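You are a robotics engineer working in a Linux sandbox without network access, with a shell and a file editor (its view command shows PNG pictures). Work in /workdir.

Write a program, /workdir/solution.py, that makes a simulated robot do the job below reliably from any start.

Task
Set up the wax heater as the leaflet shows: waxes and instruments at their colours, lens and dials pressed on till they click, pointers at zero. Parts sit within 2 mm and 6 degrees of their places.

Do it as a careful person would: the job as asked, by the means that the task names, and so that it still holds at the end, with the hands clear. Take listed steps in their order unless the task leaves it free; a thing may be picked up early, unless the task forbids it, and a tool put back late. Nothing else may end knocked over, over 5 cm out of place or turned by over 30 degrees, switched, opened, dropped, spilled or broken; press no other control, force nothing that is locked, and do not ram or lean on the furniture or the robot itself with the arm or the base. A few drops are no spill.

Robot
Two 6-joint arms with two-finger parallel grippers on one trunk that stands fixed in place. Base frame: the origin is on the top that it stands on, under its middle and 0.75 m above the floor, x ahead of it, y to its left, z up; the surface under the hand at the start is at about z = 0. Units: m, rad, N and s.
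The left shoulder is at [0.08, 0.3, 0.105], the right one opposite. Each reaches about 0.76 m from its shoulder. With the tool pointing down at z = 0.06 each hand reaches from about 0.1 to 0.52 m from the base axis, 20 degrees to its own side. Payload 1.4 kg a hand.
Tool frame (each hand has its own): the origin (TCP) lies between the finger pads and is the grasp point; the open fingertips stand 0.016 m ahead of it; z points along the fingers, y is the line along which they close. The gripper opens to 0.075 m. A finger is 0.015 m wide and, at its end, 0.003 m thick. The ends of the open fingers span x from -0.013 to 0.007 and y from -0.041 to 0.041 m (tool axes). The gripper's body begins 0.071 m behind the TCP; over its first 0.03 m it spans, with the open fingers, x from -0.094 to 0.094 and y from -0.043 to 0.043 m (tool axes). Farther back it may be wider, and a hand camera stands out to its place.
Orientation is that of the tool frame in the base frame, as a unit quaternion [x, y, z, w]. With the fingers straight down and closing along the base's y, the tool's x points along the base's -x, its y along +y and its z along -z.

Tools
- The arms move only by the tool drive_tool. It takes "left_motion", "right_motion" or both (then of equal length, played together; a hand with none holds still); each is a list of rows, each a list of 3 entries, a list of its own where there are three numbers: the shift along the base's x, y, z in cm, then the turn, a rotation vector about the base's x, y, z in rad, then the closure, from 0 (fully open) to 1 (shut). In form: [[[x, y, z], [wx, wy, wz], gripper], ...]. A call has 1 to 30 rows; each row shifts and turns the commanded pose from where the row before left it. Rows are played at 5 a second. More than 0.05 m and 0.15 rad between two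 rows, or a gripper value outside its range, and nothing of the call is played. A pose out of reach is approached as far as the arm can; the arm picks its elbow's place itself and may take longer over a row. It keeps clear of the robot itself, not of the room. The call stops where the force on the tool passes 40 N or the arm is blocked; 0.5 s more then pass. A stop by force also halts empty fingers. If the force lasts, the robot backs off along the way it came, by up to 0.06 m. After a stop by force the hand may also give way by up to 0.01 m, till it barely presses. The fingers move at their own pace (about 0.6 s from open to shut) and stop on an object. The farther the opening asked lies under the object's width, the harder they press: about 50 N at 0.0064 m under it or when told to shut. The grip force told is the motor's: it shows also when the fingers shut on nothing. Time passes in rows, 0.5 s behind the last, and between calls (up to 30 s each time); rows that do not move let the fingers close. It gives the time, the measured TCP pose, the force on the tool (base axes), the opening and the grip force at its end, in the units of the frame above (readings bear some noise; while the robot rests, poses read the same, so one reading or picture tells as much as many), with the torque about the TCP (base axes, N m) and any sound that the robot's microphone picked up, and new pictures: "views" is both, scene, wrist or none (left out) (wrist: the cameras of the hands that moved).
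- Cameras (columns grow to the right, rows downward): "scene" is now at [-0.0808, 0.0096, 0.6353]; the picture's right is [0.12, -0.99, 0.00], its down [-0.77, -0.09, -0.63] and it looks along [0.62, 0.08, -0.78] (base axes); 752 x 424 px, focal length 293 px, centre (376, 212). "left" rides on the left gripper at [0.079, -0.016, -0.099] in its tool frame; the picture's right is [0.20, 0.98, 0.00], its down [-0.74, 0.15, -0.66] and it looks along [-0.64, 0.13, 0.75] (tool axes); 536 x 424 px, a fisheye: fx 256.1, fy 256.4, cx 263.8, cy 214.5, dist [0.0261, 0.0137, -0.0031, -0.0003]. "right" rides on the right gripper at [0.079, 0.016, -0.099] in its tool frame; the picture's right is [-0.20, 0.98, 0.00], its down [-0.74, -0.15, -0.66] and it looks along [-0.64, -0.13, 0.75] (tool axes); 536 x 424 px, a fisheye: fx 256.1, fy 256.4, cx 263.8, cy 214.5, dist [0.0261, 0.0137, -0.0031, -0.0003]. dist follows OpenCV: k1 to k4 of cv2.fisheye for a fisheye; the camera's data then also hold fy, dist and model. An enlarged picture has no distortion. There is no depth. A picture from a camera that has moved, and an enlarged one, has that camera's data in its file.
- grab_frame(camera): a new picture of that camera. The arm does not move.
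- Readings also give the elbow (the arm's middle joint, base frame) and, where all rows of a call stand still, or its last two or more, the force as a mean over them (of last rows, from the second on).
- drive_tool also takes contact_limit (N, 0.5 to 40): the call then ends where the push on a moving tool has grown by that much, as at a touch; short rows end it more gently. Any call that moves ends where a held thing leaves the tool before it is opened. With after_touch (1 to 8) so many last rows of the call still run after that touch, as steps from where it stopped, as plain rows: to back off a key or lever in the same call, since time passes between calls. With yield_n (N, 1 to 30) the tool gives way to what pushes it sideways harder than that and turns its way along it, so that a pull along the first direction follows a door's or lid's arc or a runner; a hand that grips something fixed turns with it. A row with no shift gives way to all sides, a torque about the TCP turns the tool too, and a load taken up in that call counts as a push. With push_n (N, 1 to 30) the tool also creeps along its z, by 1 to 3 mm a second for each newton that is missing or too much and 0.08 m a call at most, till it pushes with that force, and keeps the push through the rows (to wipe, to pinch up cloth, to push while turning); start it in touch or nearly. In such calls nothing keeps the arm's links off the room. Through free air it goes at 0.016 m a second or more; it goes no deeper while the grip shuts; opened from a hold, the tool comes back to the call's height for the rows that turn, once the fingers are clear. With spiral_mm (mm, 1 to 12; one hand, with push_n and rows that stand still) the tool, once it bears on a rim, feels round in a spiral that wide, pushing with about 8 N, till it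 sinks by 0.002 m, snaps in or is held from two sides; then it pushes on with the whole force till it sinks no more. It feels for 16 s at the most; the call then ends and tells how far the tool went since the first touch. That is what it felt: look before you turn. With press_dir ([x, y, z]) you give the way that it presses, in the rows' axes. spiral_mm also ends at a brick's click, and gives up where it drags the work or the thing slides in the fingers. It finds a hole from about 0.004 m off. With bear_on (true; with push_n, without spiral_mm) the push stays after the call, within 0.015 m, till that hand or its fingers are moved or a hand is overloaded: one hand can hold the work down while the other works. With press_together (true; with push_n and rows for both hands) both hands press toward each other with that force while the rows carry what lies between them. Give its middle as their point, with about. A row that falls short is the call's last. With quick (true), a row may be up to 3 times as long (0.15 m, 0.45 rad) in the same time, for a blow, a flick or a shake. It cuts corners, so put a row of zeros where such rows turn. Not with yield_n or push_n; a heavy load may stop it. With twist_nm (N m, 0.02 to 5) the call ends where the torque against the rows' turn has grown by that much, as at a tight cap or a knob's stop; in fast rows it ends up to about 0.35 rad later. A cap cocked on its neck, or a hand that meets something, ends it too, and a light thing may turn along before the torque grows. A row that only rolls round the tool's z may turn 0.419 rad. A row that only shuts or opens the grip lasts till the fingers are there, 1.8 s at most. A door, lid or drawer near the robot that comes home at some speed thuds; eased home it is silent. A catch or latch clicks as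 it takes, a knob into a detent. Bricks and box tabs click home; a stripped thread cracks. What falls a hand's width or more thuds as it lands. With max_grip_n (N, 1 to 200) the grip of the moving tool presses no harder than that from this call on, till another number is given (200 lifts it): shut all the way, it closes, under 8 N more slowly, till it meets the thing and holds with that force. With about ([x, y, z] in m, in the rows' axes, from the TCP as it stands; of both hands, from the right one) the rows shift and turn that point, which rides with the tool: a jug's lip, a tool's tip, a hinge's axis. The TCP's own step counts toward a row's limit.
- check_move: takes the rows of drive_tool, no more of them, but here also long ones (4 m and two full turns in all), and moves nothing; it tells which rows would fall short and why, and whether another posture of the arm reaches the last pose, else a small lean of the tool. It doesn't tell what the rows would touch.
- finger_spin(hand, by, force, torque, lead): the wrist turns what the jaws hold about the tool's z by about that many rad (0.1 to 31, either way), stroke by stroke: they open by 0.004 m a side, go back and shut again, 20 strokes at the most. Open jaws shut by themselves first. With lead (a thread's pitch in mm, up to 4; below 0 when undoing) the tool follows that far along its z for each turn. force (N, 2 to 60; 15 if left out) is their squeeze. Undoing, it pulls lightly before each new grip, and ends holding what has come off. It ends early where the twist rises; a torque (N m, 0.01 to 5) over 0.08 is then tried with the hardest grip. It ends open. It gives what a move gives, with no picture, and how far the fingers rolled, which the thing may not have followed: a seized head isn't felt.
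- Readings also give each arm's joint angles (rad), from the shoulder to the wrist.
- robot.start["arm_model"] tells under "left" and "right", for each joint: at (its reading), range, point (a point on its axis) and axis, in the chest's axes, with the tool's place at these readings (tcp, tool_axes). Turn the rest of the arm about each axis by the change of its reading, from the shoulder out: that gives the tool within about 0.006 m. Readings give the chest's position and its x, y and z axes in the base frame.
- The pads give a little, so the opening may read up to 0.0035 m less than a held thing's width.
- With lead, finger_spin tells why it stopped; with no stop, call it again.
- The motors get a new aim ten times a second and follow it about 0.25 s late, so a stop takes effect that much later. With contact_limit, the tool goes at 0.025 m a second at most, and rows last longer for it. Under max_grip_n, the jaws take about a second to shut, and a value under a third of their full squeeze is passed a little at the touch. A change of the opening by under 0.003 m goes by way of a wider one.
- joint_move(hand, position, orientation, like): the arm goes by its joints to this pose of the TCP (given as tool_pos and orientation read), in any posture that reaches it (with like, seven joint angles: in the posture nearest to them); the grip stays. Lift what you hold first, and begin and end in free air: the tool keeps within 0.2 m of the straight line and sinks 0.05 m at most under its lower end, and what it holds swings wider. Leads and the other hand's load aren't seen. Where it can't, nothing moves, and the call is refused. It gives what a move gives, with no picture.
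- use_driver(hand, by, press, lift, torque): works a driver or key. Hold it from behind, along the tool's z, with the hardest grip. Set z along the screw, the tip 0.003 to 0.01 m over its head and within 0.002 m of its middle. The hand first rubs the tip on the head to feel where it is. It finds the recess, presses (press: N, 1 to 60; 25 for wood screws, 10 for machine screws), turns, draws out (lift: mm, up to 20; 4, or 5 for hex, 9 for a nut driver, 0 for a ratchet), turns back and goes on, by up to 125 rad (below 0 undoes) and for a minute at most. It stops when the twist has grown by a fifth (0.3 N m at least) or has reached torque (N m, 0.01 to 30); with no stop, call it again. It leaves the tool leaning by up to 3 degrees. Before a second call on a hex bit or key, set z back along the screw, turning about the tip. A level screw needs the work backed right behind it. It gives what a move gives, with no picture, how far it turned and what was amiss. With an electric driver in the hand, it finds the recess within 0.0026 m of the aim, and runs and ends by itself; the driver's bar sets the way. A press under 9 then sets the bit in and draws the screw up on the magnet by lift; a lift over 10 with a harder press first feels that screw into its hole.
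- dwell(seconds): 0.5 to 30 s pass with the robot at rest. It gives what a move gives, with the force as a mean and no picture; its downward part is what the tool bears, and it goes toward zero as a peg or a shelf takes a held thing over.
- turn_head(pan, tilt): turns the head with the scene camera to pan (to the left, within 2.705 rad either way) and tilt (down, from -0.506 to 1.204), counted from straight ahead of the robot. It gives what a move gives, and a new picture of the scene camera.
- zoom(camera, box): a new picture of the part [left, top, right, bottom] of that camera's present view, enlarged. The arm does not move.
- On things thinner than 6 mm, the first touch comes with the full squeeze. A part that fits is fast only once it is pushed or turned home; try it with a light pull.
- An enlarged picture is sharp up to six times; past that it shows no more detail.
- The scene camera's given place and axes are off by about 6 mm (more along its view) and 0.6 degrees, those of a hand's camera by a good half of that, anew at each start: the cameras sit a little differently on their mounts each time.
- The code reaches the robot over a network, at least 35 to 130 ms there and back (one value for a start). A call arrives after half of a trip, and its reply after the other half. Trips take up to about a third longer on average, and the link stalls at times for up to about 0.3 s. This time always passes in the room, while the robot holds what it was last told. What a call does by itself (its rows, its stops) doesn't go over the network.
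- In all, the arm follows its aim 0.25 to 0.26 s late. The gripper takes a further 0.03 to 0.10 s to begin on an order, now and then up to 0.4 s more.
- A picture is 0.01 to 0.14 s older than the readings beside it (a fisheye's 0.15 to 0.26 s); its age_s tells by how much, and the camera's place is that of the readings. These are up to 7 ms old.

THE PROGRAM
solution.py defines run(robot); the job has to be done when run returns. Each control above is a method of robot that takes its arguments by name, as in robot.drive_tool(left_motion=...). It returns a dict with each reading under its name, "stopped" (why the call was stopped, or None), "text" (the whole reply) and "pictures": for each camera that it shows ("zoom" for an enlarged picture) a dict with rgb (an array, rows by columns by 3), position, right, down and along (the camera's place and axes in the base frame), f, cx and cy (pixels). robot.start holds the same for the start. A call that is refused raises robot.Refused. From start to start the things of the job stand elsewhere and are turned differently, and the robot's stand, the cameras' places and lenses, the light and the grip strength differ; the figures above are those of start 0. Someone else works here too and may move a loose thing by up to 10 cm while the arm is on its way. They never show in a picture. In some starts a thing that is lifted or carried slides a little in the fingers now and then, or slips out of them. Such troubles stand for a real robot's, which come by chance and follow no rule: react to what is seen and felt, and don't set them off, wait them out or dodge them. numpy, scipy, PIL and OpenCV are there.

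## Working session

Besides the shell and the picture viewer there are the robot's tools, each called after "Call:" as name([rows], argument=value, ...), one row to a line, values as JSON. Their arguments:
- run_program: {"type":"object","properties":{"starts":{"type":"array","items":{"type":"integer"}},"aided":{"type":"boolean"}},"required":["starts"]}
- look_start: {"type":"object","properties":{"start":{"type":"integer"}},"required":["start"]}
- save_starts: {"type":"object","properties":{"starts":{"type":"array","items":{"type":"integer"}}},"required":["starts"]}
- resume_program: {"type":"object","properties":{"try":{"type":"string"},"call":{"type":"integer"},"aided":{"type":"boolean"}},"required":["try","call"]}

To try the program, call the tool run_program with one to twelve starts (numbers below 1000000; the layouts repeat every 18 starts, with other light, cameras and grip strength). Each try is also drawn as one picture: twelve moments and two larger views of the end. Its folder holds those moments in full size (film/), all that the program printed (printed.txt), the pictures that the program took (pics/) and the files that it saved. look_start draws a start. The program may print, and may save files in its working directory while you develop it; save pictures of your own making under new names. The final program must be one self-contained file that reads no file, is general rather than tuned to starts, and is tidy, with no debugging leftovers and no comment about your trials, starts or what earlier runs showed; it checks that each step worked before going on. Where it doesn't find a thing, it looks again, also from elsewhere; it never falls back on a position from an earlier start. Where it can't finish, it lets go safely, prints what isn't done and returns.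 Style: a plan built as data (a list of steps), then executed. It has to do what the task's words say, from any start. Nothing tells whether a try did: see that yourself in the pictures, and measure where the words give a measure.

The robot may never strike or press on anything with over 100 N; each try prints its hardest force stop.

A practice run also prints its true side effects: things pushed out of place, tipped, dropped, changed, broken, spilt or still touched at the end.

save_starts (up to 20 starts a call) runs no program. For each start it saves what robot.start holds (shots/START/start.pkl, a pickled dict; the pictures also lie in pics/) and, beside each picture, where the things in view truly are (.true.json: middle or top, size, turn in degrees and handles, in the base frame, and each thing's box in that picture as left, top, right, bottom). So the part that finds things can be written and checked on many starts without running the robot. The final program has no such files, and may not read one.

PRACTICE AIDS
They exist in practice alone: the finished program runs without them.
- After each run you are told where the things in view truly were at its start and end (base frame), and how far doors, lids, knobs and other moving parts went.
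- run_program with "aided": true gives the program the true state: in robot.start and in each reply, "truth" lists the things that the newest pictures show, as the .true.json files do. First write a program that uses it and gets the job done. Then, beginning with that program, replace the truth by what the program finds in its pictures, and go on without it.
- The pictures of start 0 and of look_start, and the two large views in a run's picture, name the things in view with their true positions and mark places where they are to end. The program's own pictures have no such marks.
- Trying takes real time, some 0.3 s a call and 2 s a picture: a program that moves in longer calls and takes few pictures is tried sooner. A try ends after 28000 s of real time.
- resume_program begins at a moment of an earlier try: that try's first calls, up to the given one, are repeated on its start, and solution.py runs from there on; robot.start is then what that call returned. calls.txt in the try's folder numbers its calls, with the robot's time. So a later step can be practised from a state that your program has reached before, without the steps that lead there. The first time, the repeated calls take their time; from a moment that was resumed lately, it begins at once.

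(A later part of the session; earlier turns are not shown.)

```bash
cd /workdir; ls; wc -l src/*.py
```

```text
aimerr.py
ed.py
ev.py
getv.py
holderr.py
lab.py
lib.py
load.py
meas.py
mk.sh
mock.py
old
pics
py.py
runs
shots
show.py
solution.py
src
src_v1
src_v2
src_v3
src_v4
start0
t_base.py
t_cal.py
t_far.py
t_origin.py
t_plan.py
t_seat.py
t_slide.py
t_survey.py
tile.py
   203 src/arm.py
    91 src/cam.py
    41 src/dev.py
    31 src/e1.py
    57 src/e2.py
    79 src/e3.py
    45 src/e4.py
    23 src/e5.py
    20 src/e6.py
    27 src/e7.py
    34 src/eh.py
   155 src/fit.py
    51 src/heater.py
   317 src/job.py
   155 src/kin.py
   122 src/motion.py
    91 src/parts.py
   268 src/plan.py
   139 src/shapes.py
   278 src/sight.py
    90 src/space.py
   299 src/survey.py
    64 src/turned.py
  2680 total
```

```bash
cd /workdir; cat src/job.py
```

```text
# ---------------------------------------------------------------- the job
class Step:
    """One part to its seat, in the heater's axes. entry: how far above the seat it first meets anything;
    drop: how far above the seat it is let go; click: whether it is pressed home."""

    def __init__(self, name, kind, seat, entry, drop=0.0, click=False):
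        self.name, self.kind, self.seat, self.entry, self.drop, self.click = name, kind, Pose(seat), entry, drop, click


def make_plan():
    floor = DECK - WELL_DEPTH
    wells = list(zip(WAXES, WELL_X, PLUGS))
    return ([Step(f'pot in the {c} well', POT, (x, WELL_Y, floor), WELL_DEPTH) for c, x, _ in wells]
            + [Step(f'{c} wax in its pot', plug, (x, WELL_Y, floor + 0.004), 0.034, drop=0.018) for c, x, plug in wells]
            + [Step(f'lid on the {c} wax', LID, (x, WELL_Y, floor + 0.032), 0.006) for c, x, _ in wells]
            + [Step('lens on the lamp', LENS, STUB, 0.006, click=True)]
            + [Step(f'{side} dial at zero', DIAL, shaft, 0.009, click=True) for side, shaft in zip(('left', 'right'), SHAFTS)]
            + [Step('stand in its frame', STAND, (0, FRAME_Y, DECK), 0.005)]
            + [Step(f'{k.colour} instrument in its ring', k, (x, FRAME_Y, DECK + 0.006), 0.024) for k, x in zip(INSTRUMENTS, RING_X)])


NUDGES = np.array([(0, 0, 0), (1.3, 0, 0), (-1.3, 0, 0), (0, 1.3, 0), (0, -1.3, 0), (2.6, 0, 0), (-2.6, 0, 0)]) / 1000
MOST_CARRIES = 14


class Job(Watcher):
    """Carries out a plan. is_stale: whether something is no longer where it was last seen; attempt: the move being begun."""
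    is_stale, attempt = False, None

    def choose(self, step, parts):
        """The easiest move that brings one of these parts toward the step's seat, or None."""
        seat = self.room.heater @ step.seat
        parts = sorted(parts, key=lambda p: np.linalg.norm(p.middle - seat.p) + (p.score < SURE))
        best = None
        for licence, good_enough in enumerate((5, 8, 20)):
            for part in parts:
                if best is None or best.cost > good_enough:
                    move = plan_move(self.arms, self.room, part, seat, step.drop, licence, self.allows)
                    best = move if move and (best is None or move.cost < best.cost) else best
        if best is None:
            return None
        say(' move', best.arm.hand, best.cost, 'last' if best.is_last else 'relay', best.part.pose.p * 1000, best.span * 1000, [int(np.degrees(np.arccos(min(1, -T.up[2])))) for T in (best.tool, best.goal @ best.hold.inv)])
        return best

    def confirm(self, part, arms=None):
        """Looks at a part from the side; forgets it if it is not there."""
        if not self.locate(self.look_at(part.middle, arms, 0.5), part):
            self.room.loose.remove(part)
            self.room.ghosts.append(part)
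            self.lose(self.loss if self.room.doubts(part) else part.middle)
            raise Trouble(f'no {part.kind.name} where it was seen')

    def approach(self, step):
        """Takes a hand over a part for the step, till its camera shows the part where the move expects it; gives the move."""
        room, kind = self.room, step.kind
        parts = [p for p in room.loose if p.kind is kind]
        move = self.choose(step, parts)
        for _ in range(6):
            if move is None:
                for part in parts:
                    self.confirm(part)
                move = self.choose(step, parts)
            if move is None:
                self.lose(parts[0].middle)
                raise Trouble(f'no way to reach the {kind.name}')
            arm, part, before, self.attempt = move.arm, move.part, move.part.pose, move
            self.hover(arm, move.tool, move.rise)
            if abs(arm.reading('grip_width') - min(move.span + 0.03, OPENING)) > 0.005:
                self.open_to(arm, move.span + 0.03)
            is_above = self.locate(arm, part)
            if not is_above:
                self.confirm(part, [arm])
            shift = np.linalg.norm(part.middle - before @ kind.middle) + 0.04 * np.linalg.norm(part.pose.minus(before)[3:])
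            is_free = np.isfinite(efforts(arm, stack([move.tool]), move.span, room.solids(part), give=0.0015)[0])
            if shift > 0.015 or not (is_free and self.allows(arm, move.tool, 0)):
                move = self.choose(step, [part]) or self.choose(step, parts)
            elif shift < 0.006:
                if not is_above:
                    self.hover(arm, move.tool, move.rise)
                return move
        raise Trouble(f'the {kind.name} does not stay in place')

    def pick(self, step):
        move, room, kind = self.approach(step), self.room, step.kind
        arm, part, tool = move.arm, move.part, move.tool
        ways = stack([raised(tool, h) for h in (0, 0.015, 0.03)])
        room_left = {gap: clearance(ways, hand_balls(arm.hand, move.span + 2 * gap), room.solids(part)).min() for gap in (0.015, 0.009, GAP)}
        gap = next(g for g, left in room_left.items() if left > min(0.005, room_left[GAP] - 0.0003))
        if gap < 0.015:
            self.open_to(arm, move.span + 2 * gap)
        self.check(arm.follow(self.line(arm, raised(tool, move.rise - 0.015))))
        self.settle(arm, tool)
        move.hold = Pose((arm.tool().inv @ tool @ PADS.p - PADS.p) * [1, 0, 1]) @ move.hold
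        self.open_to(arm, 0, FIRM_GRIP_FORCE if step.click else GRIP_FORCE)
        self.held, move.taken = move, move.hold
        say('  gripped', arm.reading('grip_width') * 1000, arm.reading('grip_force'))
        if not self.holds():
            self.held = None
            self.open_to(arm, max(move.span, arm.reading('grip_width')) + 2 * gap)
            raise Trouble(f'the {kind.name} is not in the hand')
        room.loose.remove(part)
        self.attempt = None
        self.check(self.withdraw(arm))

    def aim(self, poses, slack=0.0):
        """Makes that one of these poses the held part's goal which is easiest to reach; tells whether there is one."""
        move = self.held
        tools = stack(poses) @ move.hold.inv
        cost = efforts(move.arm, tools, move.width, self.room.solids(), slack, 0.0015)
        cost += 3 * np.linalg.norm((tools.R - (move.goal @ move.hold.inv).R) / 2, axis=(1, 2))
        cost += 20 * np.linalg.norm(stack(poses).p - move.goal.p, axis=1)
        if np.isfinite(cost.min()):
            move.goal = poses[cost.argmin()]
        return np.isfinite(cost.min())

    def aim_at_seat(self, step, heater):
        seat, move = heater @ step.seat, self.held
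        if step.kind in PLUGS and move.goal.up[2] < 0:
            seat = seat @ Pose(Z * step.kind.height, rot(X * np.pi))
        if step.kind in (DIAL, STAND):
            return self.aim([seat])
        now = heading_of(seat.R.T @ move.goal.R)
        return self.aim([seat @ Pose(Z * 0, rot(Z * (now + a))) for a in np.arange(48) * np.pi / 24], step.drop and step.entry - 0.01)

    def let_go(self):
        move, self.held = self.held, None
        move.arm.follow([move.arm.motors()], pace=0.01)
        self.open_to(move.arm, move.width + 0.008)
        self.withdraw(move.arm, rise_over(move.arm.tool(), move.part.kind, move.arm.tool() @ move.hold))

    def aim_at_table(self):
        """Makes a free place on the table the held part's goal, flat if it can be; gives from how high it has to be let go."""
        move, room = self.held, self.room
        now, kind = move.arm.tool() @ move.hold, move.part.kind
        spots = free_spots(room, move.part, now.p * [1, 1, 0])
        for axes in (kind.settled(now.R), tool_axes(0, 0.2) @ move.hold.R):
            poses = [kind.resting(spot, rot(Z * a) @ axes, room.level(spot)) for spot in spots for a in np.arange(12) * np.pi / 6]
            for slack in (0.002, 0.008, 0.016):
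                if poses and self.aim(poses, slack):
                    return slack
        raise Trouble('no room to set it down')

    def set_down(self):
        """Sets the held part down on the table: at its goal if that is one, else wherever there is room."""
        move, room = self.held, self.room
        arm, kind = move.arm, move.part.kind
        slack = 0.002 if not move.is_last and self.aim([move.goal], 0.002) else self.aim_at_table()
        self.hover(arm, move.goal @ move.hold.inv, 0.03 + slack)
        self.see_hold()
        self.check(arm.follow(self.line(arm, (move.goal @ move.hold.inv).moved(Z * (slack - 0.006))), pace=0.012))
        middle = arm.tool() @ move.hold @ kind.middle
        self.let_go()
        if kind in INSTRUMENTS and move.goal.up[2] > 0.5:
            return self.lose(middle)
        room.loose.append(Part(kind, kind.resting(middle, kind.settled(move.goal.R), room.level(middle))))
        room.loose[-1].failures = move.part.failures + [move] * move.is_last

    def insert(self, step):
        """Lowers the held part from just above its entry; tells whether it went home."""
        move = self.held
        arm = move.arm

        def height():
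            say('  down', (arm.tool() @ move.hold).minus(move.goal) * 1000, arm.reading('wrist_force'), self.link.heard)
            return (arm.tool() @ move.hold).minus(move.goal)[2]

        self.link.heard = ''
        self.shift(arm, -Z * (height() - step.entry + 0.009))
        if step.click:
            left = height()
            home = arm.solve(arm.tool().moved(-Z * min(left, 0.002)))
            for force in (6, 10, 15, 22) if left < step.entry - 0.0015 else (6,):
                if 'snap' not in self.link.heard:
                    self.check(arm.follow([arm.pushing(home, move.goal.p, -Z * force)], pace=0.008))
                    height()
            return 'snap' in self.link.heard
        left = height()
        if step.entry > 0.01 and left < step.entry - 0.0025:
            self.shift(arm, -Z * (left - (step.drop or -0.003)))
            left = height()
        return left < (step.entry - 0.007 if step.drop else 0.003)

    def put(self, step):
        """Brings the held part to the step's seat; tells whether it was let go there."""
        move, room = self.held, self.room
        arm = move.arm

        def over(lift, nudge=Z * 0):
            tool = move.goal @ move.hold.inv
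            return tool.moved(Z * (step.entry + lift) + flat(tool).R @ nudge)

        def is_aimed():
            heater, _ = self.see_heater(arm, move.goal.p * [1, 1, 0] + Z * DECK)
            keep('aim', arm.hand, list(STOCK).index(step.kind), heater, arm.tool() @ move.hold)
            return self.aim_at_seat(step, heater)

        if not self.aim_at_seat(step, room.heater):
            return False
        for nudge in NUDGES:
            for _ in range(3):
                self.hover(arm, over(0), 0.025)
                self.see_hold()
                if not is_aimed():
                    return False
                if np.linalg.norm(over(0).minus(arm.tool()) * [1, 1, 0, 0.05, 0.05, 0.05]) < 0.01:
                    break
            self.settle(arm, over(0.006, nudge), 0.002)
            if not is_aimed():
                return False
            self.settle(arm, over(0.003, nudge), 0.0007)
            if self.insert(step):
                self.link.heard = ''
                self.let_go()
                if step.click and 'pop' in self.link.heard:
                    room.loose.append(Part(step.kind, move.goal.moved(Z * step.entry)))
                else:
                    room.done.append(step)
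                    self.review([step], arm)
                return True
            self.check(arm.follow([arm.motors()] + self.line(arm, over(0.012)), pace=0.01))
        return False

    def lose(self, point):
        self.loss, self.is_stale = point, True

    def recover(self):
        """Brings the hand into free air. A part that has left it is lost; one that has turned in it is to be set down."""
        arm = self.busy
        if self.attempt:
            self.attempt.part.failures.append(self.attempt)
            self.attempt = None
        if arm is None:
            return
        if self.held and not self.holds():
            if arm.reading('grip_width') > 0.005:
                self.held.width, self.held.is_last = arm.reading('grip_width') + 0.001, False
                self.held.goal = arm.tool() @ self.held.hold
            else:
                self.held = None
                self.lose(arm.tool().p)
        if clearance(stack([arm.tool()]), hand_balls(arm.hand, 0.04), self.room.solids())[0] < 0.025:
            self.withdraw(arm)

    def on_show(self):
        """The steps done whose parts are not under a lid."""
        lids = [step.seat.p for step in self.room.done if step.kind is LID]
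        return [s for s in self.room.done if s.kind is LID or not any(np.allclose(s.seat.p[:2], lid[:2]) for lid in lids)]

    def take_stock(self, plan, kind):
        """Looks for all that is not in its place, a part of this kind first of all: it may have fallen into a seat."""
        self.is_stale = False
        self.survey()
        if self.loss is not None and np.linalg.norm((self.loss - self.room.heater.p)[:2]) < 0.17:
            open_seats = [s for s in plan if s.kind is kind and not s.click and s not in self.room.done and self.room.missing()[kind] > 0]
            if open_seats or self.on_show():
                self.review(self.on_show() + open_seats)
        self.sweep()

    def carry(self, plan, step):
        """Brings a part for the step to its seat, or a stage nearer."""
        if self.held and self.held.part.kind is not step.kind:
            return self.set_down()
        if not self.held and (self.is_stale or not any(p.kind is step.kind for p in self.room.loose)):
            return self.take_stock(plan, step.kind)
        if not self.held:
            self.pick(step)
        self.held.tries += 1
        if not (self.held.is_last and self.held.tries <= 2 and self.put(step)):
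            self.set_down()

    def work(self, plan):
        """Does the first step that is not done, again and again, till a last look finds all in place."""
        carries = {step: 0 for step in plan + [None]}
        while True:
            step = next((step for step in plan if step not in self.room.done), None)
            carries[step] += 1
            if carries[step] > MOST_CARRIES:
                raise Trouble(f'gave up on the {step.name}' if step else 'no last look at the heater')
            say('STEP', step and step.name, self.link.last['clock'])
            try:
                if step:
                    self.carry(plan, step)
                    continue
                self.review(self.on_show())
                if len(self.room.done) == len(plan):
                    return
            except Trouble as trouble:
                say('TROUBLE', trouble)
                self.recover()

    def finish(self):
        """Sets down what is held, at the worst straight below the hand, and draws the hands back."""
        for attempt in range(5):
            try:
                if self.held and attempt < 3:
                    self.set_down()
                elif self.held:
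                    arm = self.held.arm
                    arm.follow(self.line(arm, Pose(arm.tool().p * [1, 1, 0], arm.tool().R)), contact_limit=6)
                    self.let_go()
                return self.park()
            except Trouble:
                self.recover()


def run(robot):
    job, plan = Job(robot), make_plan()
    try:
        job.start_up()
        job.work(plan)
    except (Trouble, robot.Refused) as trouble:
        print('Stopped:', trouble)
    job.finish()
    left = [step.name for step in plan if step not in job.room.done]
    print('Not done: ' + ', '.join(left) if left else 'The wax heater is set up.')
```

```bash
cd /workdir; cat src/sight.py src/motion.py
```

```text
# ---------------------------------------------------------------- looking
def in_axes(R, info):
    turn = np.kron(np.eye(2), R)
    return turn @ info @ turn.T


def moved_by(kind, pose, before):
    """How far a part's outline has gone between two poses."""
    if kind.is_round and kind is not DIAL:
        return np.linalg.norm(pose @ kind.middle - before @ kind.middle) + kind.radius * np.linalg.norm(pose.up - before.up)
    return np.linalg.norm(pose @ kind.hull - before @ kind.hull, axis=1).max()


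def fit_hold(view, kind, hold):
    """The best fit of a part that the fingers took at hold, and in which it may have slid or turned since."""
    doubt = np.diag(np.array([0.0015, 0.0004, 0.001, 0.01, 0.004 if kind is LENS else 0.015 if kind in INSTRUMENTS else 0.05, 0.01]) ** 2)
    doubt[3:, 3:] += np.outer(hold.up, hold.up) * 0.1 * (kind is DIAL)
    view.mask = None if kind in INSTRUMENTS else view.mask
    fit, info, expected = Fit(view, kind.whole), in_axes(view.tool.R, np.linalg.inv(doubt)), view.tool @ hold
    scale = fit.scale(expected.p)

    def attempts(poses, reach, keep):
        found = sorted((fit.search(pose, info, reach * scale, 4) for pose in poses), key=lambda f: -f[1])
        starts = [pose for pose, _ in found[:keep]]
        starts = [pointed(view, pose) for pose in starts] if kind is DIAL else starts
        return [copy.copy(fit).run(pose, info, 0.001 * scale) for pose in starts]

    def merit(found):
        return found.score - 0.09 * np.tanh(moved_by(kind, found.pose, expected) / 0.008)

    ray = unit(expected.p - view.p)
    fits = [copy.copy(fit).run(expected, info, 0.002 * scale)] + attempts([expected], 0.003, 1)
    fits += attempts([expected.moved(ray * d) for d in (-0.002, 0.002)], 0.004, 2)
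    if max(map(merit, fits)) < 0.75:
        pivot = Pose(Z * (TIP - 0.006))
        turns = np.arange(-5, 6) * 0.15 if kind is not LENS else [0]
        fits += attempts([view.tool @ pivot.moved(Z * d, Y * a) @ pivot.inv @ hold for a in turns for d in (-0.004, 0, 0.004)], 0.008, 8)
    return max(fits, key=merit)


class Watcher(Mover):
    """Keeps the room's picture true. loss: where a part was last lost from sight or from the hand; gaze: the head's pan and tilt."""
    loss, gaze = None, None

    def start_up(self):
        def lifted(arm):
            d = arm.tool().p - foot(arm.hand)
            return [arm.solve(polar(arm.hand, 0.3, np.arctan2(d[1], d[0]), 0.2, 0.44)), arm.solve(polar(arm.hand, 0.25, 0, 0.28, 0.8)), self.parked(arm)]

        self.check(self.link.drive({arm: lifted(arm) for arm in self.arms}))
        for closure in (0.8, 0.0):
            for arm in self.arms:
                arm.closure = closure
            self.link.drive({arm: [arm.motors(arm.command)] for arm in self.arms}, rest=2)
            for arm in self.arms:
                arm.find_fingers()
        self.survey()
        for arm in self.arms:
            self.calibrate(arm)
        self.sweep()

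    def panorama(self, gaze):
        """The head camera's view, pieced together from enlarged tiles."""
        whole, tiles = View(self.link.call('turn_head', pan=gaze[0], tilt=gaze[1])['pictures']['scene']), []
        size = np.array(whole.rgb.shape[1::-1])
        for centre in [(u, v) for v in (-0.235, 0.215) for u in (-0.76, 0, 0.76)]:
            box = np.clip([whole.c + whole.f * (centre + s * size / 1800) for s in (-1, 1)], 0, size)
            tiles.append(View(self.link.call('zoom', camera='scene', box=box.ravel().tolist())['pictures']['zoom']))
        return stitch(tiles, 900)

    def survey(self):
        """Looks over the table with the head's camera."""
        self.park()
        room, arms = self.room, [b for arm in self.arms for b in bones(arm.hand, arm.motors() + arm.zero)]
        for gaze in [self.gaze] if self.gaze else [(0.0, 1.1), (0.0, 1.0), (0.25, 1.05), (-0.25, 1.05)]:
            view = self.panorama(gaze)
            if chart_room(view, room, arms):
                self.gaze = gaze
                break
        else:
            raise Trouble('the heater is not in sight')
        found = find_loose(view, room, room.unfitted(), arms, 0.001, (0.36, 0.0), (0.38, 0.9), self.loss is not None)
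        for part in found:
            part.is_surveyed = True
        for part in room.loose:
            part.score = min(part.score, SURE)
        room.loose = distinct(found + room.loose, room.unfitted(), view.p)
        room.holders = room.holders or [Solid(Pose([*p.pose.p[:2], MAT]), (0.009, 0.009, 0.018), True) for p in found if p.kind in INSTRUMENTS]
        say('survey', room.heater.p * 1000, ' '.join('%s:%.2f(%.0f,%.0f,%.1f)' % (p.kind.name[:4], p.score, *p.middle[:2] * 1000, p.pose.up[2]) for p in room.loose))

    def look_at(self, point, arms=None, slant=0.0):
        """Takes a hand to where its camera sees point well; gives that arm."""
        options = [(cost - (arm is self.busy), arm, tools[i]) for arm in arms or self.arms
                   for tools, costs in [viewpoints(arm, point, self.room, 8, slant)] for i, cost in enumerate(costs)]
        for _, arm, tool in sorted(options, key=lambda option: option[0]):
            if self.allows(arm, raised(tool, -0.005)):
                self.travel(arm, arm.solve(tool))
                return arm
        raise Trouble('no way to see it')

    def sweep(self):
        """Searches with the hands' cameras for parts that are missing or in doubt: first where one was lost or seemed to be,
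        then where the head's camera cannot see."""
        room, doubtful = self.room, [part for part in self.room.loose if self.room.doubts(part)]
        points = np.array([(x, y, 0.01) for x in np.arange(-0.02, 0.66, 0.02) for y in np.arange(-0.8, 0.8, 0.02)])
        screens = BASES + [heater_body(room.heater)] + room.fitted(room.heater)
        is_open = np.min([s.distance(points) for s in BASES + room.sides + room.leaflet], 0) > 0.01
        points = points[is_open & (np.min([np.linalg.norm(points - foot(hand), axis=1) for hand in SIDE], 0) < 0.64)]
        on_deck = heater_body(room.heater).distance(points) < 0
        need = 0.1 + np.any([s.hides(points, room.eye.p, 0.012) for s in screens + BASE_PLATES], 0) * ~on_deck
        for hint in [part.middle for part in doubtful] + [self.loss] * (self.loss is not None):
            need += 2 * np.exp(-np.linalg.norm((points - hint)[:, :2], axis=1) / 0.08)
        points[on_deck, 2] += DECK
        apart = np.linalg.norm(points[:, None] - points, axis=2)
        for _ in range(20):
            sure = [part for part in room.loose if part not in doubtful]
            wanted = {kind: n - sum(part.kind is kind for part in sure) for kind, n in room.unfitted().items()}
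            if max(wanted.values()) <= 0 or not need.any():
                return
            i = ((apart < 0.09) @ need * (0.5 + (need > 0))).argmax()
            need[apart[i] < 0.03] = 0
            try:
                arm = self.look_at(points[i])
            except Trouble:
                need[apart[i] < 0.09] = 0
                continue
            view = arm.picture(points[i], 0.14)
            found = find_loose(view, room, wanted, [s for part in sure for s in part.solids()], 0.002, points[i, :2], (0.16, 0.16), self.loss is not None)
            doubtful += [part for part in found if part.score < SURE or room.doubts(part)]
            room.loose = sure + distinct([part for part in room.loose + found if part not in sure], wanted, view.p)
            need[(apart[i] < 0.13) & view.shows(points, view.project(points)) & ~np.any([s.hides(points, view.p) for s in screens], 0)] = 0
            say('sweep', points[i] * 1000, ' '.join('%s:%.2f(%.0f,%.0f,%.1f)' % (p.kind.name[:4], p.score, *p.middle[:2] * 1000, p.pose.up[2]) for p in found))

    def see_heater(self, arm, point, reach=0.01, is_datum=False):
        """The heater's pose as this arm's camera finds it, with the picture."""
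        room = self.room
        view = arm.picture(point, 0.13 if is_datum else 0.1)
        for solid in self.held.part.kind.solids(view.tool @ self.held.hold) if self.held else ():
            view.paint(view.mask, solid.corners(), 3)
        fit = refind_heater(view, room, reach)
        if fit.score < 0.65:
            wide = refind_heater(view, room, 0.11)
            fit = wide if wide.score > fit.score + 0.1 else fit
        say('  heater', fit.score, fit.seen, fit.pose.minus(room.heater) * 1000)
        keep('fit', arm.hand, -1, fit.pose, Pose(view.p, view.R), fit.score)
        is_unmoved = np.linalg.norm(fit.pose.minus(room.heater) * [1, 1, 1, 0.15, 0.15, 0.15]) < 0.008
        if fit.score < (0.4 if is_unmoved else 0.65) or fit.pose.up[2] < 0.98:
            raise Trouble('the heater is not where it was')
        if is_datum:
            return arm.learn(fit, room.heater, spread(0.0002, 0.001), True), view
        heater = arm.learn(fit, flat(fit.pose), spread((1, 1, 0.0003), (0.002, 0.002, 1)))
        room.heater = flat(heater)
        return heater, view

    def calibrate(self, arm):
        """Looks at the heater from the stations that tell most of how the arm truly stands."""
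        deck, known = self.room.heater @ (Z * DECK), np.eye(6) / 0.05 ** 2
        tools, costs = viewpoints(arm, deck, self.room, 150)
        gains = [J.T @ spread(0.001, 0.004) @ J / (1 + 0.3 * (cost - costs[0])) ** 2
                 for q, cost in zip(arm.solve(tools), costs) for J in [jacobian(arm.hand, q, deck)]]
        for _ in range(5):
            i = np.argmax([np.linalg.slogdet(known + gain)[1] for gain in gains]) if arm.sightings else 0
            gain, gains[i] = gains[i], 0 * gains[i]
            try:
                self.travel(arm, arm.solve(tools[i]))
                heater, view = self.see_heater(arm, deck, 0.02 if arm.sightings else 0.06, True)
            except Trouble:
                tools, gains = tools[1:], gains[1:]
                continue
            known += gain
            cream = heater @ np.array([(x, y, DECK) for x in (-0.09, -0.05, 0.09) for y in (-0.064, -0.044, 0.04)])
            arm.cast = np.median(chroma_of(sample(view.blurred(2), view.project(cream)[None])[0]), 0) - CREAM_CHROMA
        say('calibrated', arm.hand, arm.zero * 1000, (arm.base @ Pose(foot(arm.hand))).minus(Pose(foot(arm.hand))) * 1000, arm.datum * 1000, arm.cast)

    def see_mats(self, view, point, screens):
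        """Sets the edges of the mats near point right by this view."""
        for mat in self.room.mats:
            fit = Fit(view, MatShape(mat.pose.inv @ point, 0.06), screens)
            fit.run(mat.pose, spread((0.008, 0.008, 1e-4), (1e-3, 1e-3, 0.005)), 0.014 * fit.scale(point))
            if fit.score > 0.6 + 14 * np.linalg.norm(fit.pose.p - mat.pose.p):
                say('  mat', fit.score, fit.pose.minus(mat.pose) * 1000)
                mat.pose = flat(fit.pose)

    def locate(self, arm, part):
        """Finds the part anew in the hand's camera; tells whether it is there."""
        kind, room, before = part.kind, self.room, part.pose
        view = arm.picture(part.middle, 0.03 + kind.radius)
        screens = [heater_body(room.heater)] * int(part.middle[2] < DECK) + BASES + room.fitted(room.heater)
        screens += [s for other in room.loose if other is not part for s in other.solids()]
        self.see_mats(view, part.middle, screens + part.solids())
        fit = fit_resting(view, kind, [before], 0.025, room, screens, 0.003)
        if fit.score < 0.8 or kind in PLUGS + [LENS]:
            point = fit.pose @ kind.middle if fit.score > 0.4 else part.middle
            others = [find_at(view, kind, point, room, screens, upright, 0.003) for upright in (True, False)]
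            fit = max([fit] + [f for f in others if f.score > fit.score + 0.02], key=lambda f: f.score)
        say('  locate', kind.name, fit.score, (fit.pose @ kind.middle - part.middle) * 1000, fit.pose.up[2], fit.is_level)
        keep('locate', arm.hand, list(STOCK).index(kind), fit.pose, Pose(view.p, view.R), fit.score)
        if fit.score < 0.5:
            return False
        pose, middle = fit.pose, fit.pose @ kind.middle
        if fit.is_level:
            across = 0.002 if part.is_surveyed and np.linalg.norm(middle - before @ kind.middle) < 0.022 else 1
            known = kind.resting(before @ kind.middle if across < 1 else middle, kind.settled(pose.R), fit.under)
            pose = arm.learn(fit, known, spread((across, across, 0.001), (0.02, 0.02, 1)))
        if fit.is_level or (pose @ kind.hull)[:, 2].min() < fit.under + 0.006 < DECK:
            pose = kind.seen_resting(view.p, pose @ kind.middle, kind.settled(pose.R) if fit.is_level else pose.R, fit.under)
        part.pose, part.score = pose, fit.score
        self.see_mats(view, part.middle, screens + part.solids())
        part.is_surveyed = False
        keep('located', arm.hand, list(STOCK).index(kind), part.pose)
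        return True

    def see_hold(self):
        """Finds how the part sits in the hand."""
        move = self.held
        arm, kind = move.arm, move.part.kind
        if not self.holds():
            raise Trouble(f'the {kind.name} is not in the hand')
        view = arm.picture(arm.tool() @ move.hold @ kind.middle, 0.008 + kind.radius)
        fit = fit_hold(view, kind, move.taken)
        hold = view.tool.inv @ fit.pose
        say('  hold', fit.score, hold.minus(move.taken) * 1000, arm.reading('grip_width') * 1000)
        keep('hold', arm.hand, list(STOCK).index(kind), hold, Pose(view.p, view.R), view.tool, fit.score, move.taken)
        if fit.score > 0.4:
            move.hold, move.taken = hold, hold if moved_by(kind, hold, move.taken) > 0.004 else move.taken

    def see_seat(self, arm, step, heater):
        """Whether the hand's camera shows the step's part in its seat; if not, the part where it shows near by, or None."""
        kind, seat = step.kind, heater @ step.seat
        view = arm.picture(seat @ kind.middle, 0.014 + kind.radius)
        screens = [heater_body(heater.moved(-Z * 0.0005))] + [Solid(heater @ TRIM[0].pose, TRIM[0].half)] * (kind is STAND)
        screens += [s for s in self.room.fitted(heater, step) if kind is STAND or s.distance(seat @ kind.middle) > 0.012]
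        if kind in PLUGS:
            top = seat @ np.vstack([circle(Z * kind.height, r, 16, 0)[:, :3] for r in (0.003, 0.007, 0.01)])
            rim = seat.inv @ (top + (view.p - top) * (0.008 / (view.p - top)[:, 2:]))
            top = top[(np.hypot(rim[:, 0], rim[:, 1]) < 0.014) & view.shows(top, view.project(top))]
            share = has_colour(chroma_of(sample(view.blurred(2), view.project(top)[None])[0]) - view.cast, kind.colour, 0.6).mean() if len(top) else 0
            say('  seated', step.name, len(top), share)
            return share > 0.6, None
        ray, info = unit(seat @ kind.middle - view.p), spread(0.002, 0.03)
        info[:3, :3] += np.outer(ray, ray) / 0.0007 ** 2
        fit = fit_part(view, kind, [seat], 0.002, info, screens)
        aside, turn = np.linalg.norm(np.cross(fit.pose @ kind.middle - seat @ kind.middle, ray)), seat.R.T @ fit.pose.minus(seat)[3:]
        say('  seated', step.name, fit.score, fit.seen, aside * 1000, turn * 100)
        keep('inspect', arm.hand, list(STOCK).index(kind), seat, Pose(view.p, view.R), fit.pose)
        play = 1.5 if kind in INSTRUMENTS else 1
        is_level = np.linalg.norm(turn[:2] / (0.11, 0.033 if kind is STAND else 0.11)) < play
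        if fit.score > 0.55 / play and aside < 0.0035 * play and is_level and abs(turn[2]) < 0.07:
            return True, None
        turns = [Z * 0] + [rot(Z * a) @ X * 0.2 for a in np.arange(6) * np.pi / 3]
        poses = [seat.moved(Z * up, turn) for up in (0.003, step.entry) for turn in turns]
        fit = fit_part(view, kind, poses, 0.012, spread(0.006, 0.15), screens, 4)
        say('  askew', fit.score, (seat.inv @ fit.pose).minus(Pose(Z * 0)) * 1000)
        return False, Part(kind, fit.pose, fit.score) if fit.score * min(1, 0.3 + purity(fit, kind)) > 0.6 else None

    def review(self, steps, arm=None):
        """Takes in which of these steps' parts are in their seats. What seems not to be is looked at again from elsewhere."""
        room, found = self.room, {}
        for slant in (None, 0.5, 0.25)[arm is None:]:
            point = np.mean([room.heater @ step.seat.p for step in steps], 0) * [1, 1, 0] + Z * DECK
            arm = arm if slant is None else self.look_at(point, slant=slant)
            heater, _ = self.see_heater(arm, point)
            for step in list(steps):
                is_seated, part = self.see_seat(arm, step, heater)
                found[step] = part or found.get(step)
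                if is_seated:
                    steps = [other for other in steps if other is not step]
                    room.done += [step] * (step not in room.done)
            if not steps:
                return
        for step in steps:
            if step in room.done:
                room.done.remove(step)
                self.loss = room.heater @ step.seat.p
            if found[step] and room.missing()[step.kind] > 0:
                room.loose.append(found[step])


# ---------------------------------------------------------------- moving
class Trouble(Exception):
    """Something went otherwise than planned."""


SHAKE = np.outer([20, -17, 14, -11, 9, -7, 5, 0], [1, 1, -1, 1, 1, 1]) / 1000
GRIP_FORCE, FIRM_GRIP_FORCE = 22, 45


class Mover:
    """Moves one arm at a time; the other waits, drawn back. held: the move whose part is in the hand."""

    def __init__(self, robot):
        self.link = Link(robot)
        self.arms = [Arm(self.link, hand) for hand in SIDE]
        self.room = Room()
        self.busy, self.held = None, None

    @staticmethod
    def parked(arm):
        return ik(arm.hand, polar(arm.hand, 0.2, 0, 0.5, np.pi / 2))

    @staticmethod
    def check(stopped):
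        if stopped:
            raise Trouble(stopped)

    def use(self, arm):
        if self.busy not in (None, arm):
            self.park()
        self.busy = arm

    def travel(self, arm, goal):
        """Takes the arm through free air to these motor angles."""
        self.use(arm)
        balls = hand_balls(arm.hand, arm.reading('grip_width'))
        if self.held:
            balls = np.vstack([balls, np.pad(self.held.hold @ self.held.part.kind.hull[::3], ((0, 0), (0, 1)))])
        for least in (0, 4, 5, 6):
            path = route(arm, goal, balls, self.room.solids(), least)
            if not self.is_near(arm, tools_along(arm, [arm.motors()] + path)) or arm.reaches(path):
                return self.check(arm.follow(path, rest=2))
        raise Trouble('no way there')

    def hover(self, arm, tool, height):
        """Takes the tool to that height above a pose, or as near to it as the arm reaches."""
        goals = arm.solve(stack([raised(tool, height * share) for share in (1, 0.8, 0.6)]))
        if joint_margin(goals).max() < 0:
            raise Trouble('out of reach')
        self.travel(arm, goals[np.argmax(joint_margin(goals) >= 0)])

    def park(self):
        if self.busy:
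            self.travel(self.busy, self.parked(self.busy))
        self.busy = None

    @staticmethod
    def is_near(arm, tools):
        """Whether the hand comes near the robot itself at any of these poses."""
        return clearance(tools, hand_balls(arm.hand, 0.05), COLUMNS, 0.055, False).min() < 0.055

    def allows(self, arm, tool, spare=0.006):
        """Whether the robot lets the arm come down on a tool pose, and on one by spare nearer to itself."""
        column = min(COLUMNS[:-1], key=lambda solid: solid.distance(tool.p))
        ways = stack([raised(tool, h).moved(unit((column.pose.p - tool.p) * [1, 1, 0]) * spare) for h in (RISE, 0.02, -0.002)])
        if not self.is_near(arm, ways):
            return True
        self.use(arm)
        goals = arm.solve(ways)
        return joint_margin(goals).min() > -0.03 and arm.reaches([vias(arm, arm.motors())[-1], vias(arm, goals[0])[-1], *goals])

    @staticmethod
    def line(arm, tool):
        """Motor angles along the straight way from the present command to a tool pose."""
        start = arm.tool(arm.command)
        d = tool.minus(start)
        n = 1 + int(np.linalg.norm(d[:3]) / 0.02)
        path = arm.solve(stack([start.moved(d[:3] * k / n, d[3:] * k / n) for k in range(1, n + 1)]))
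        if joint_margin(path).min() < -0.03:
            raise Trouble('out of reach')
        return list(path)

    def shift(self, arm, way, pace=0.008):
        self.check(arm.follow(self.line(arm, arm.tool(arm.command).moved(way)), pace))

    def settle(self, arm, tool, tolerance=0.001):
        """Goes straight to a tool pose. A fading shake at the end lets the joints slip through their friction."""
        path, trim, shake = self.line(arm, tool), np.zeros(6), SHAKE
        for _ in range(4):
            stopped = arm.follow(path[:-1] + list(path[-1] + trim + shake), pace=0.02)
            if stopped == 'out of reach':
                shake = shake / 2
            else:
                self.check(stopped)
            miss = tool.minus(arm.tool())[:3]
            say('  settle', miss * 1000)
            if np.linalg.norm(miss * [1, 1, 0.5]) < 0.004 or arm.rests < 3:
                arm.rest()
            if np.linalg.norm(miss * [1, 1, 0.6]) < tolerance:
                return
            path, trim = path[-1:], trim + np.clip(0.5 * (path[-1] - arm.motors()), -0.005, 0.005) * (arm.rests > 3)
        if np.linalg.norm(miss) > 0.005:
            raise Trouble('the hand is held up')

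    @staticmethod
    def open_to(arm, opening, force=GRIP_FORCE):
        arm.closure = float(np.clip(1 - opening / OPENING, 0, 1))
        arm.follow([arm.motors(arm.command)], max_grip_n=force)

    def withdraw(self, arm, height=RISE):
        """Lifts the hand straight up, as far as it can."""
        for share in (1, 0.8, 0.6, 0.3):
            goal = raised(arm.tool(), height * share)
            if joint_margin(arm.solve(goal)) > 0 and joint_margin(arm.solve(arm.tool(arm.command))) > -0.03:
                return arm.follow(self.line(arm, goal), pace=0.015, rest=1)
        return arm.follow([arm.motors() - [0, 0.12, 0, 0, 0, 0]], pace=0.015)

    def holds(self):
        """Whether the fingers' opening still tells of the part."""
        return self.held is not None and -0.005 < self.held.arm.reading('grip_width') - self.held.width < 0.004
```

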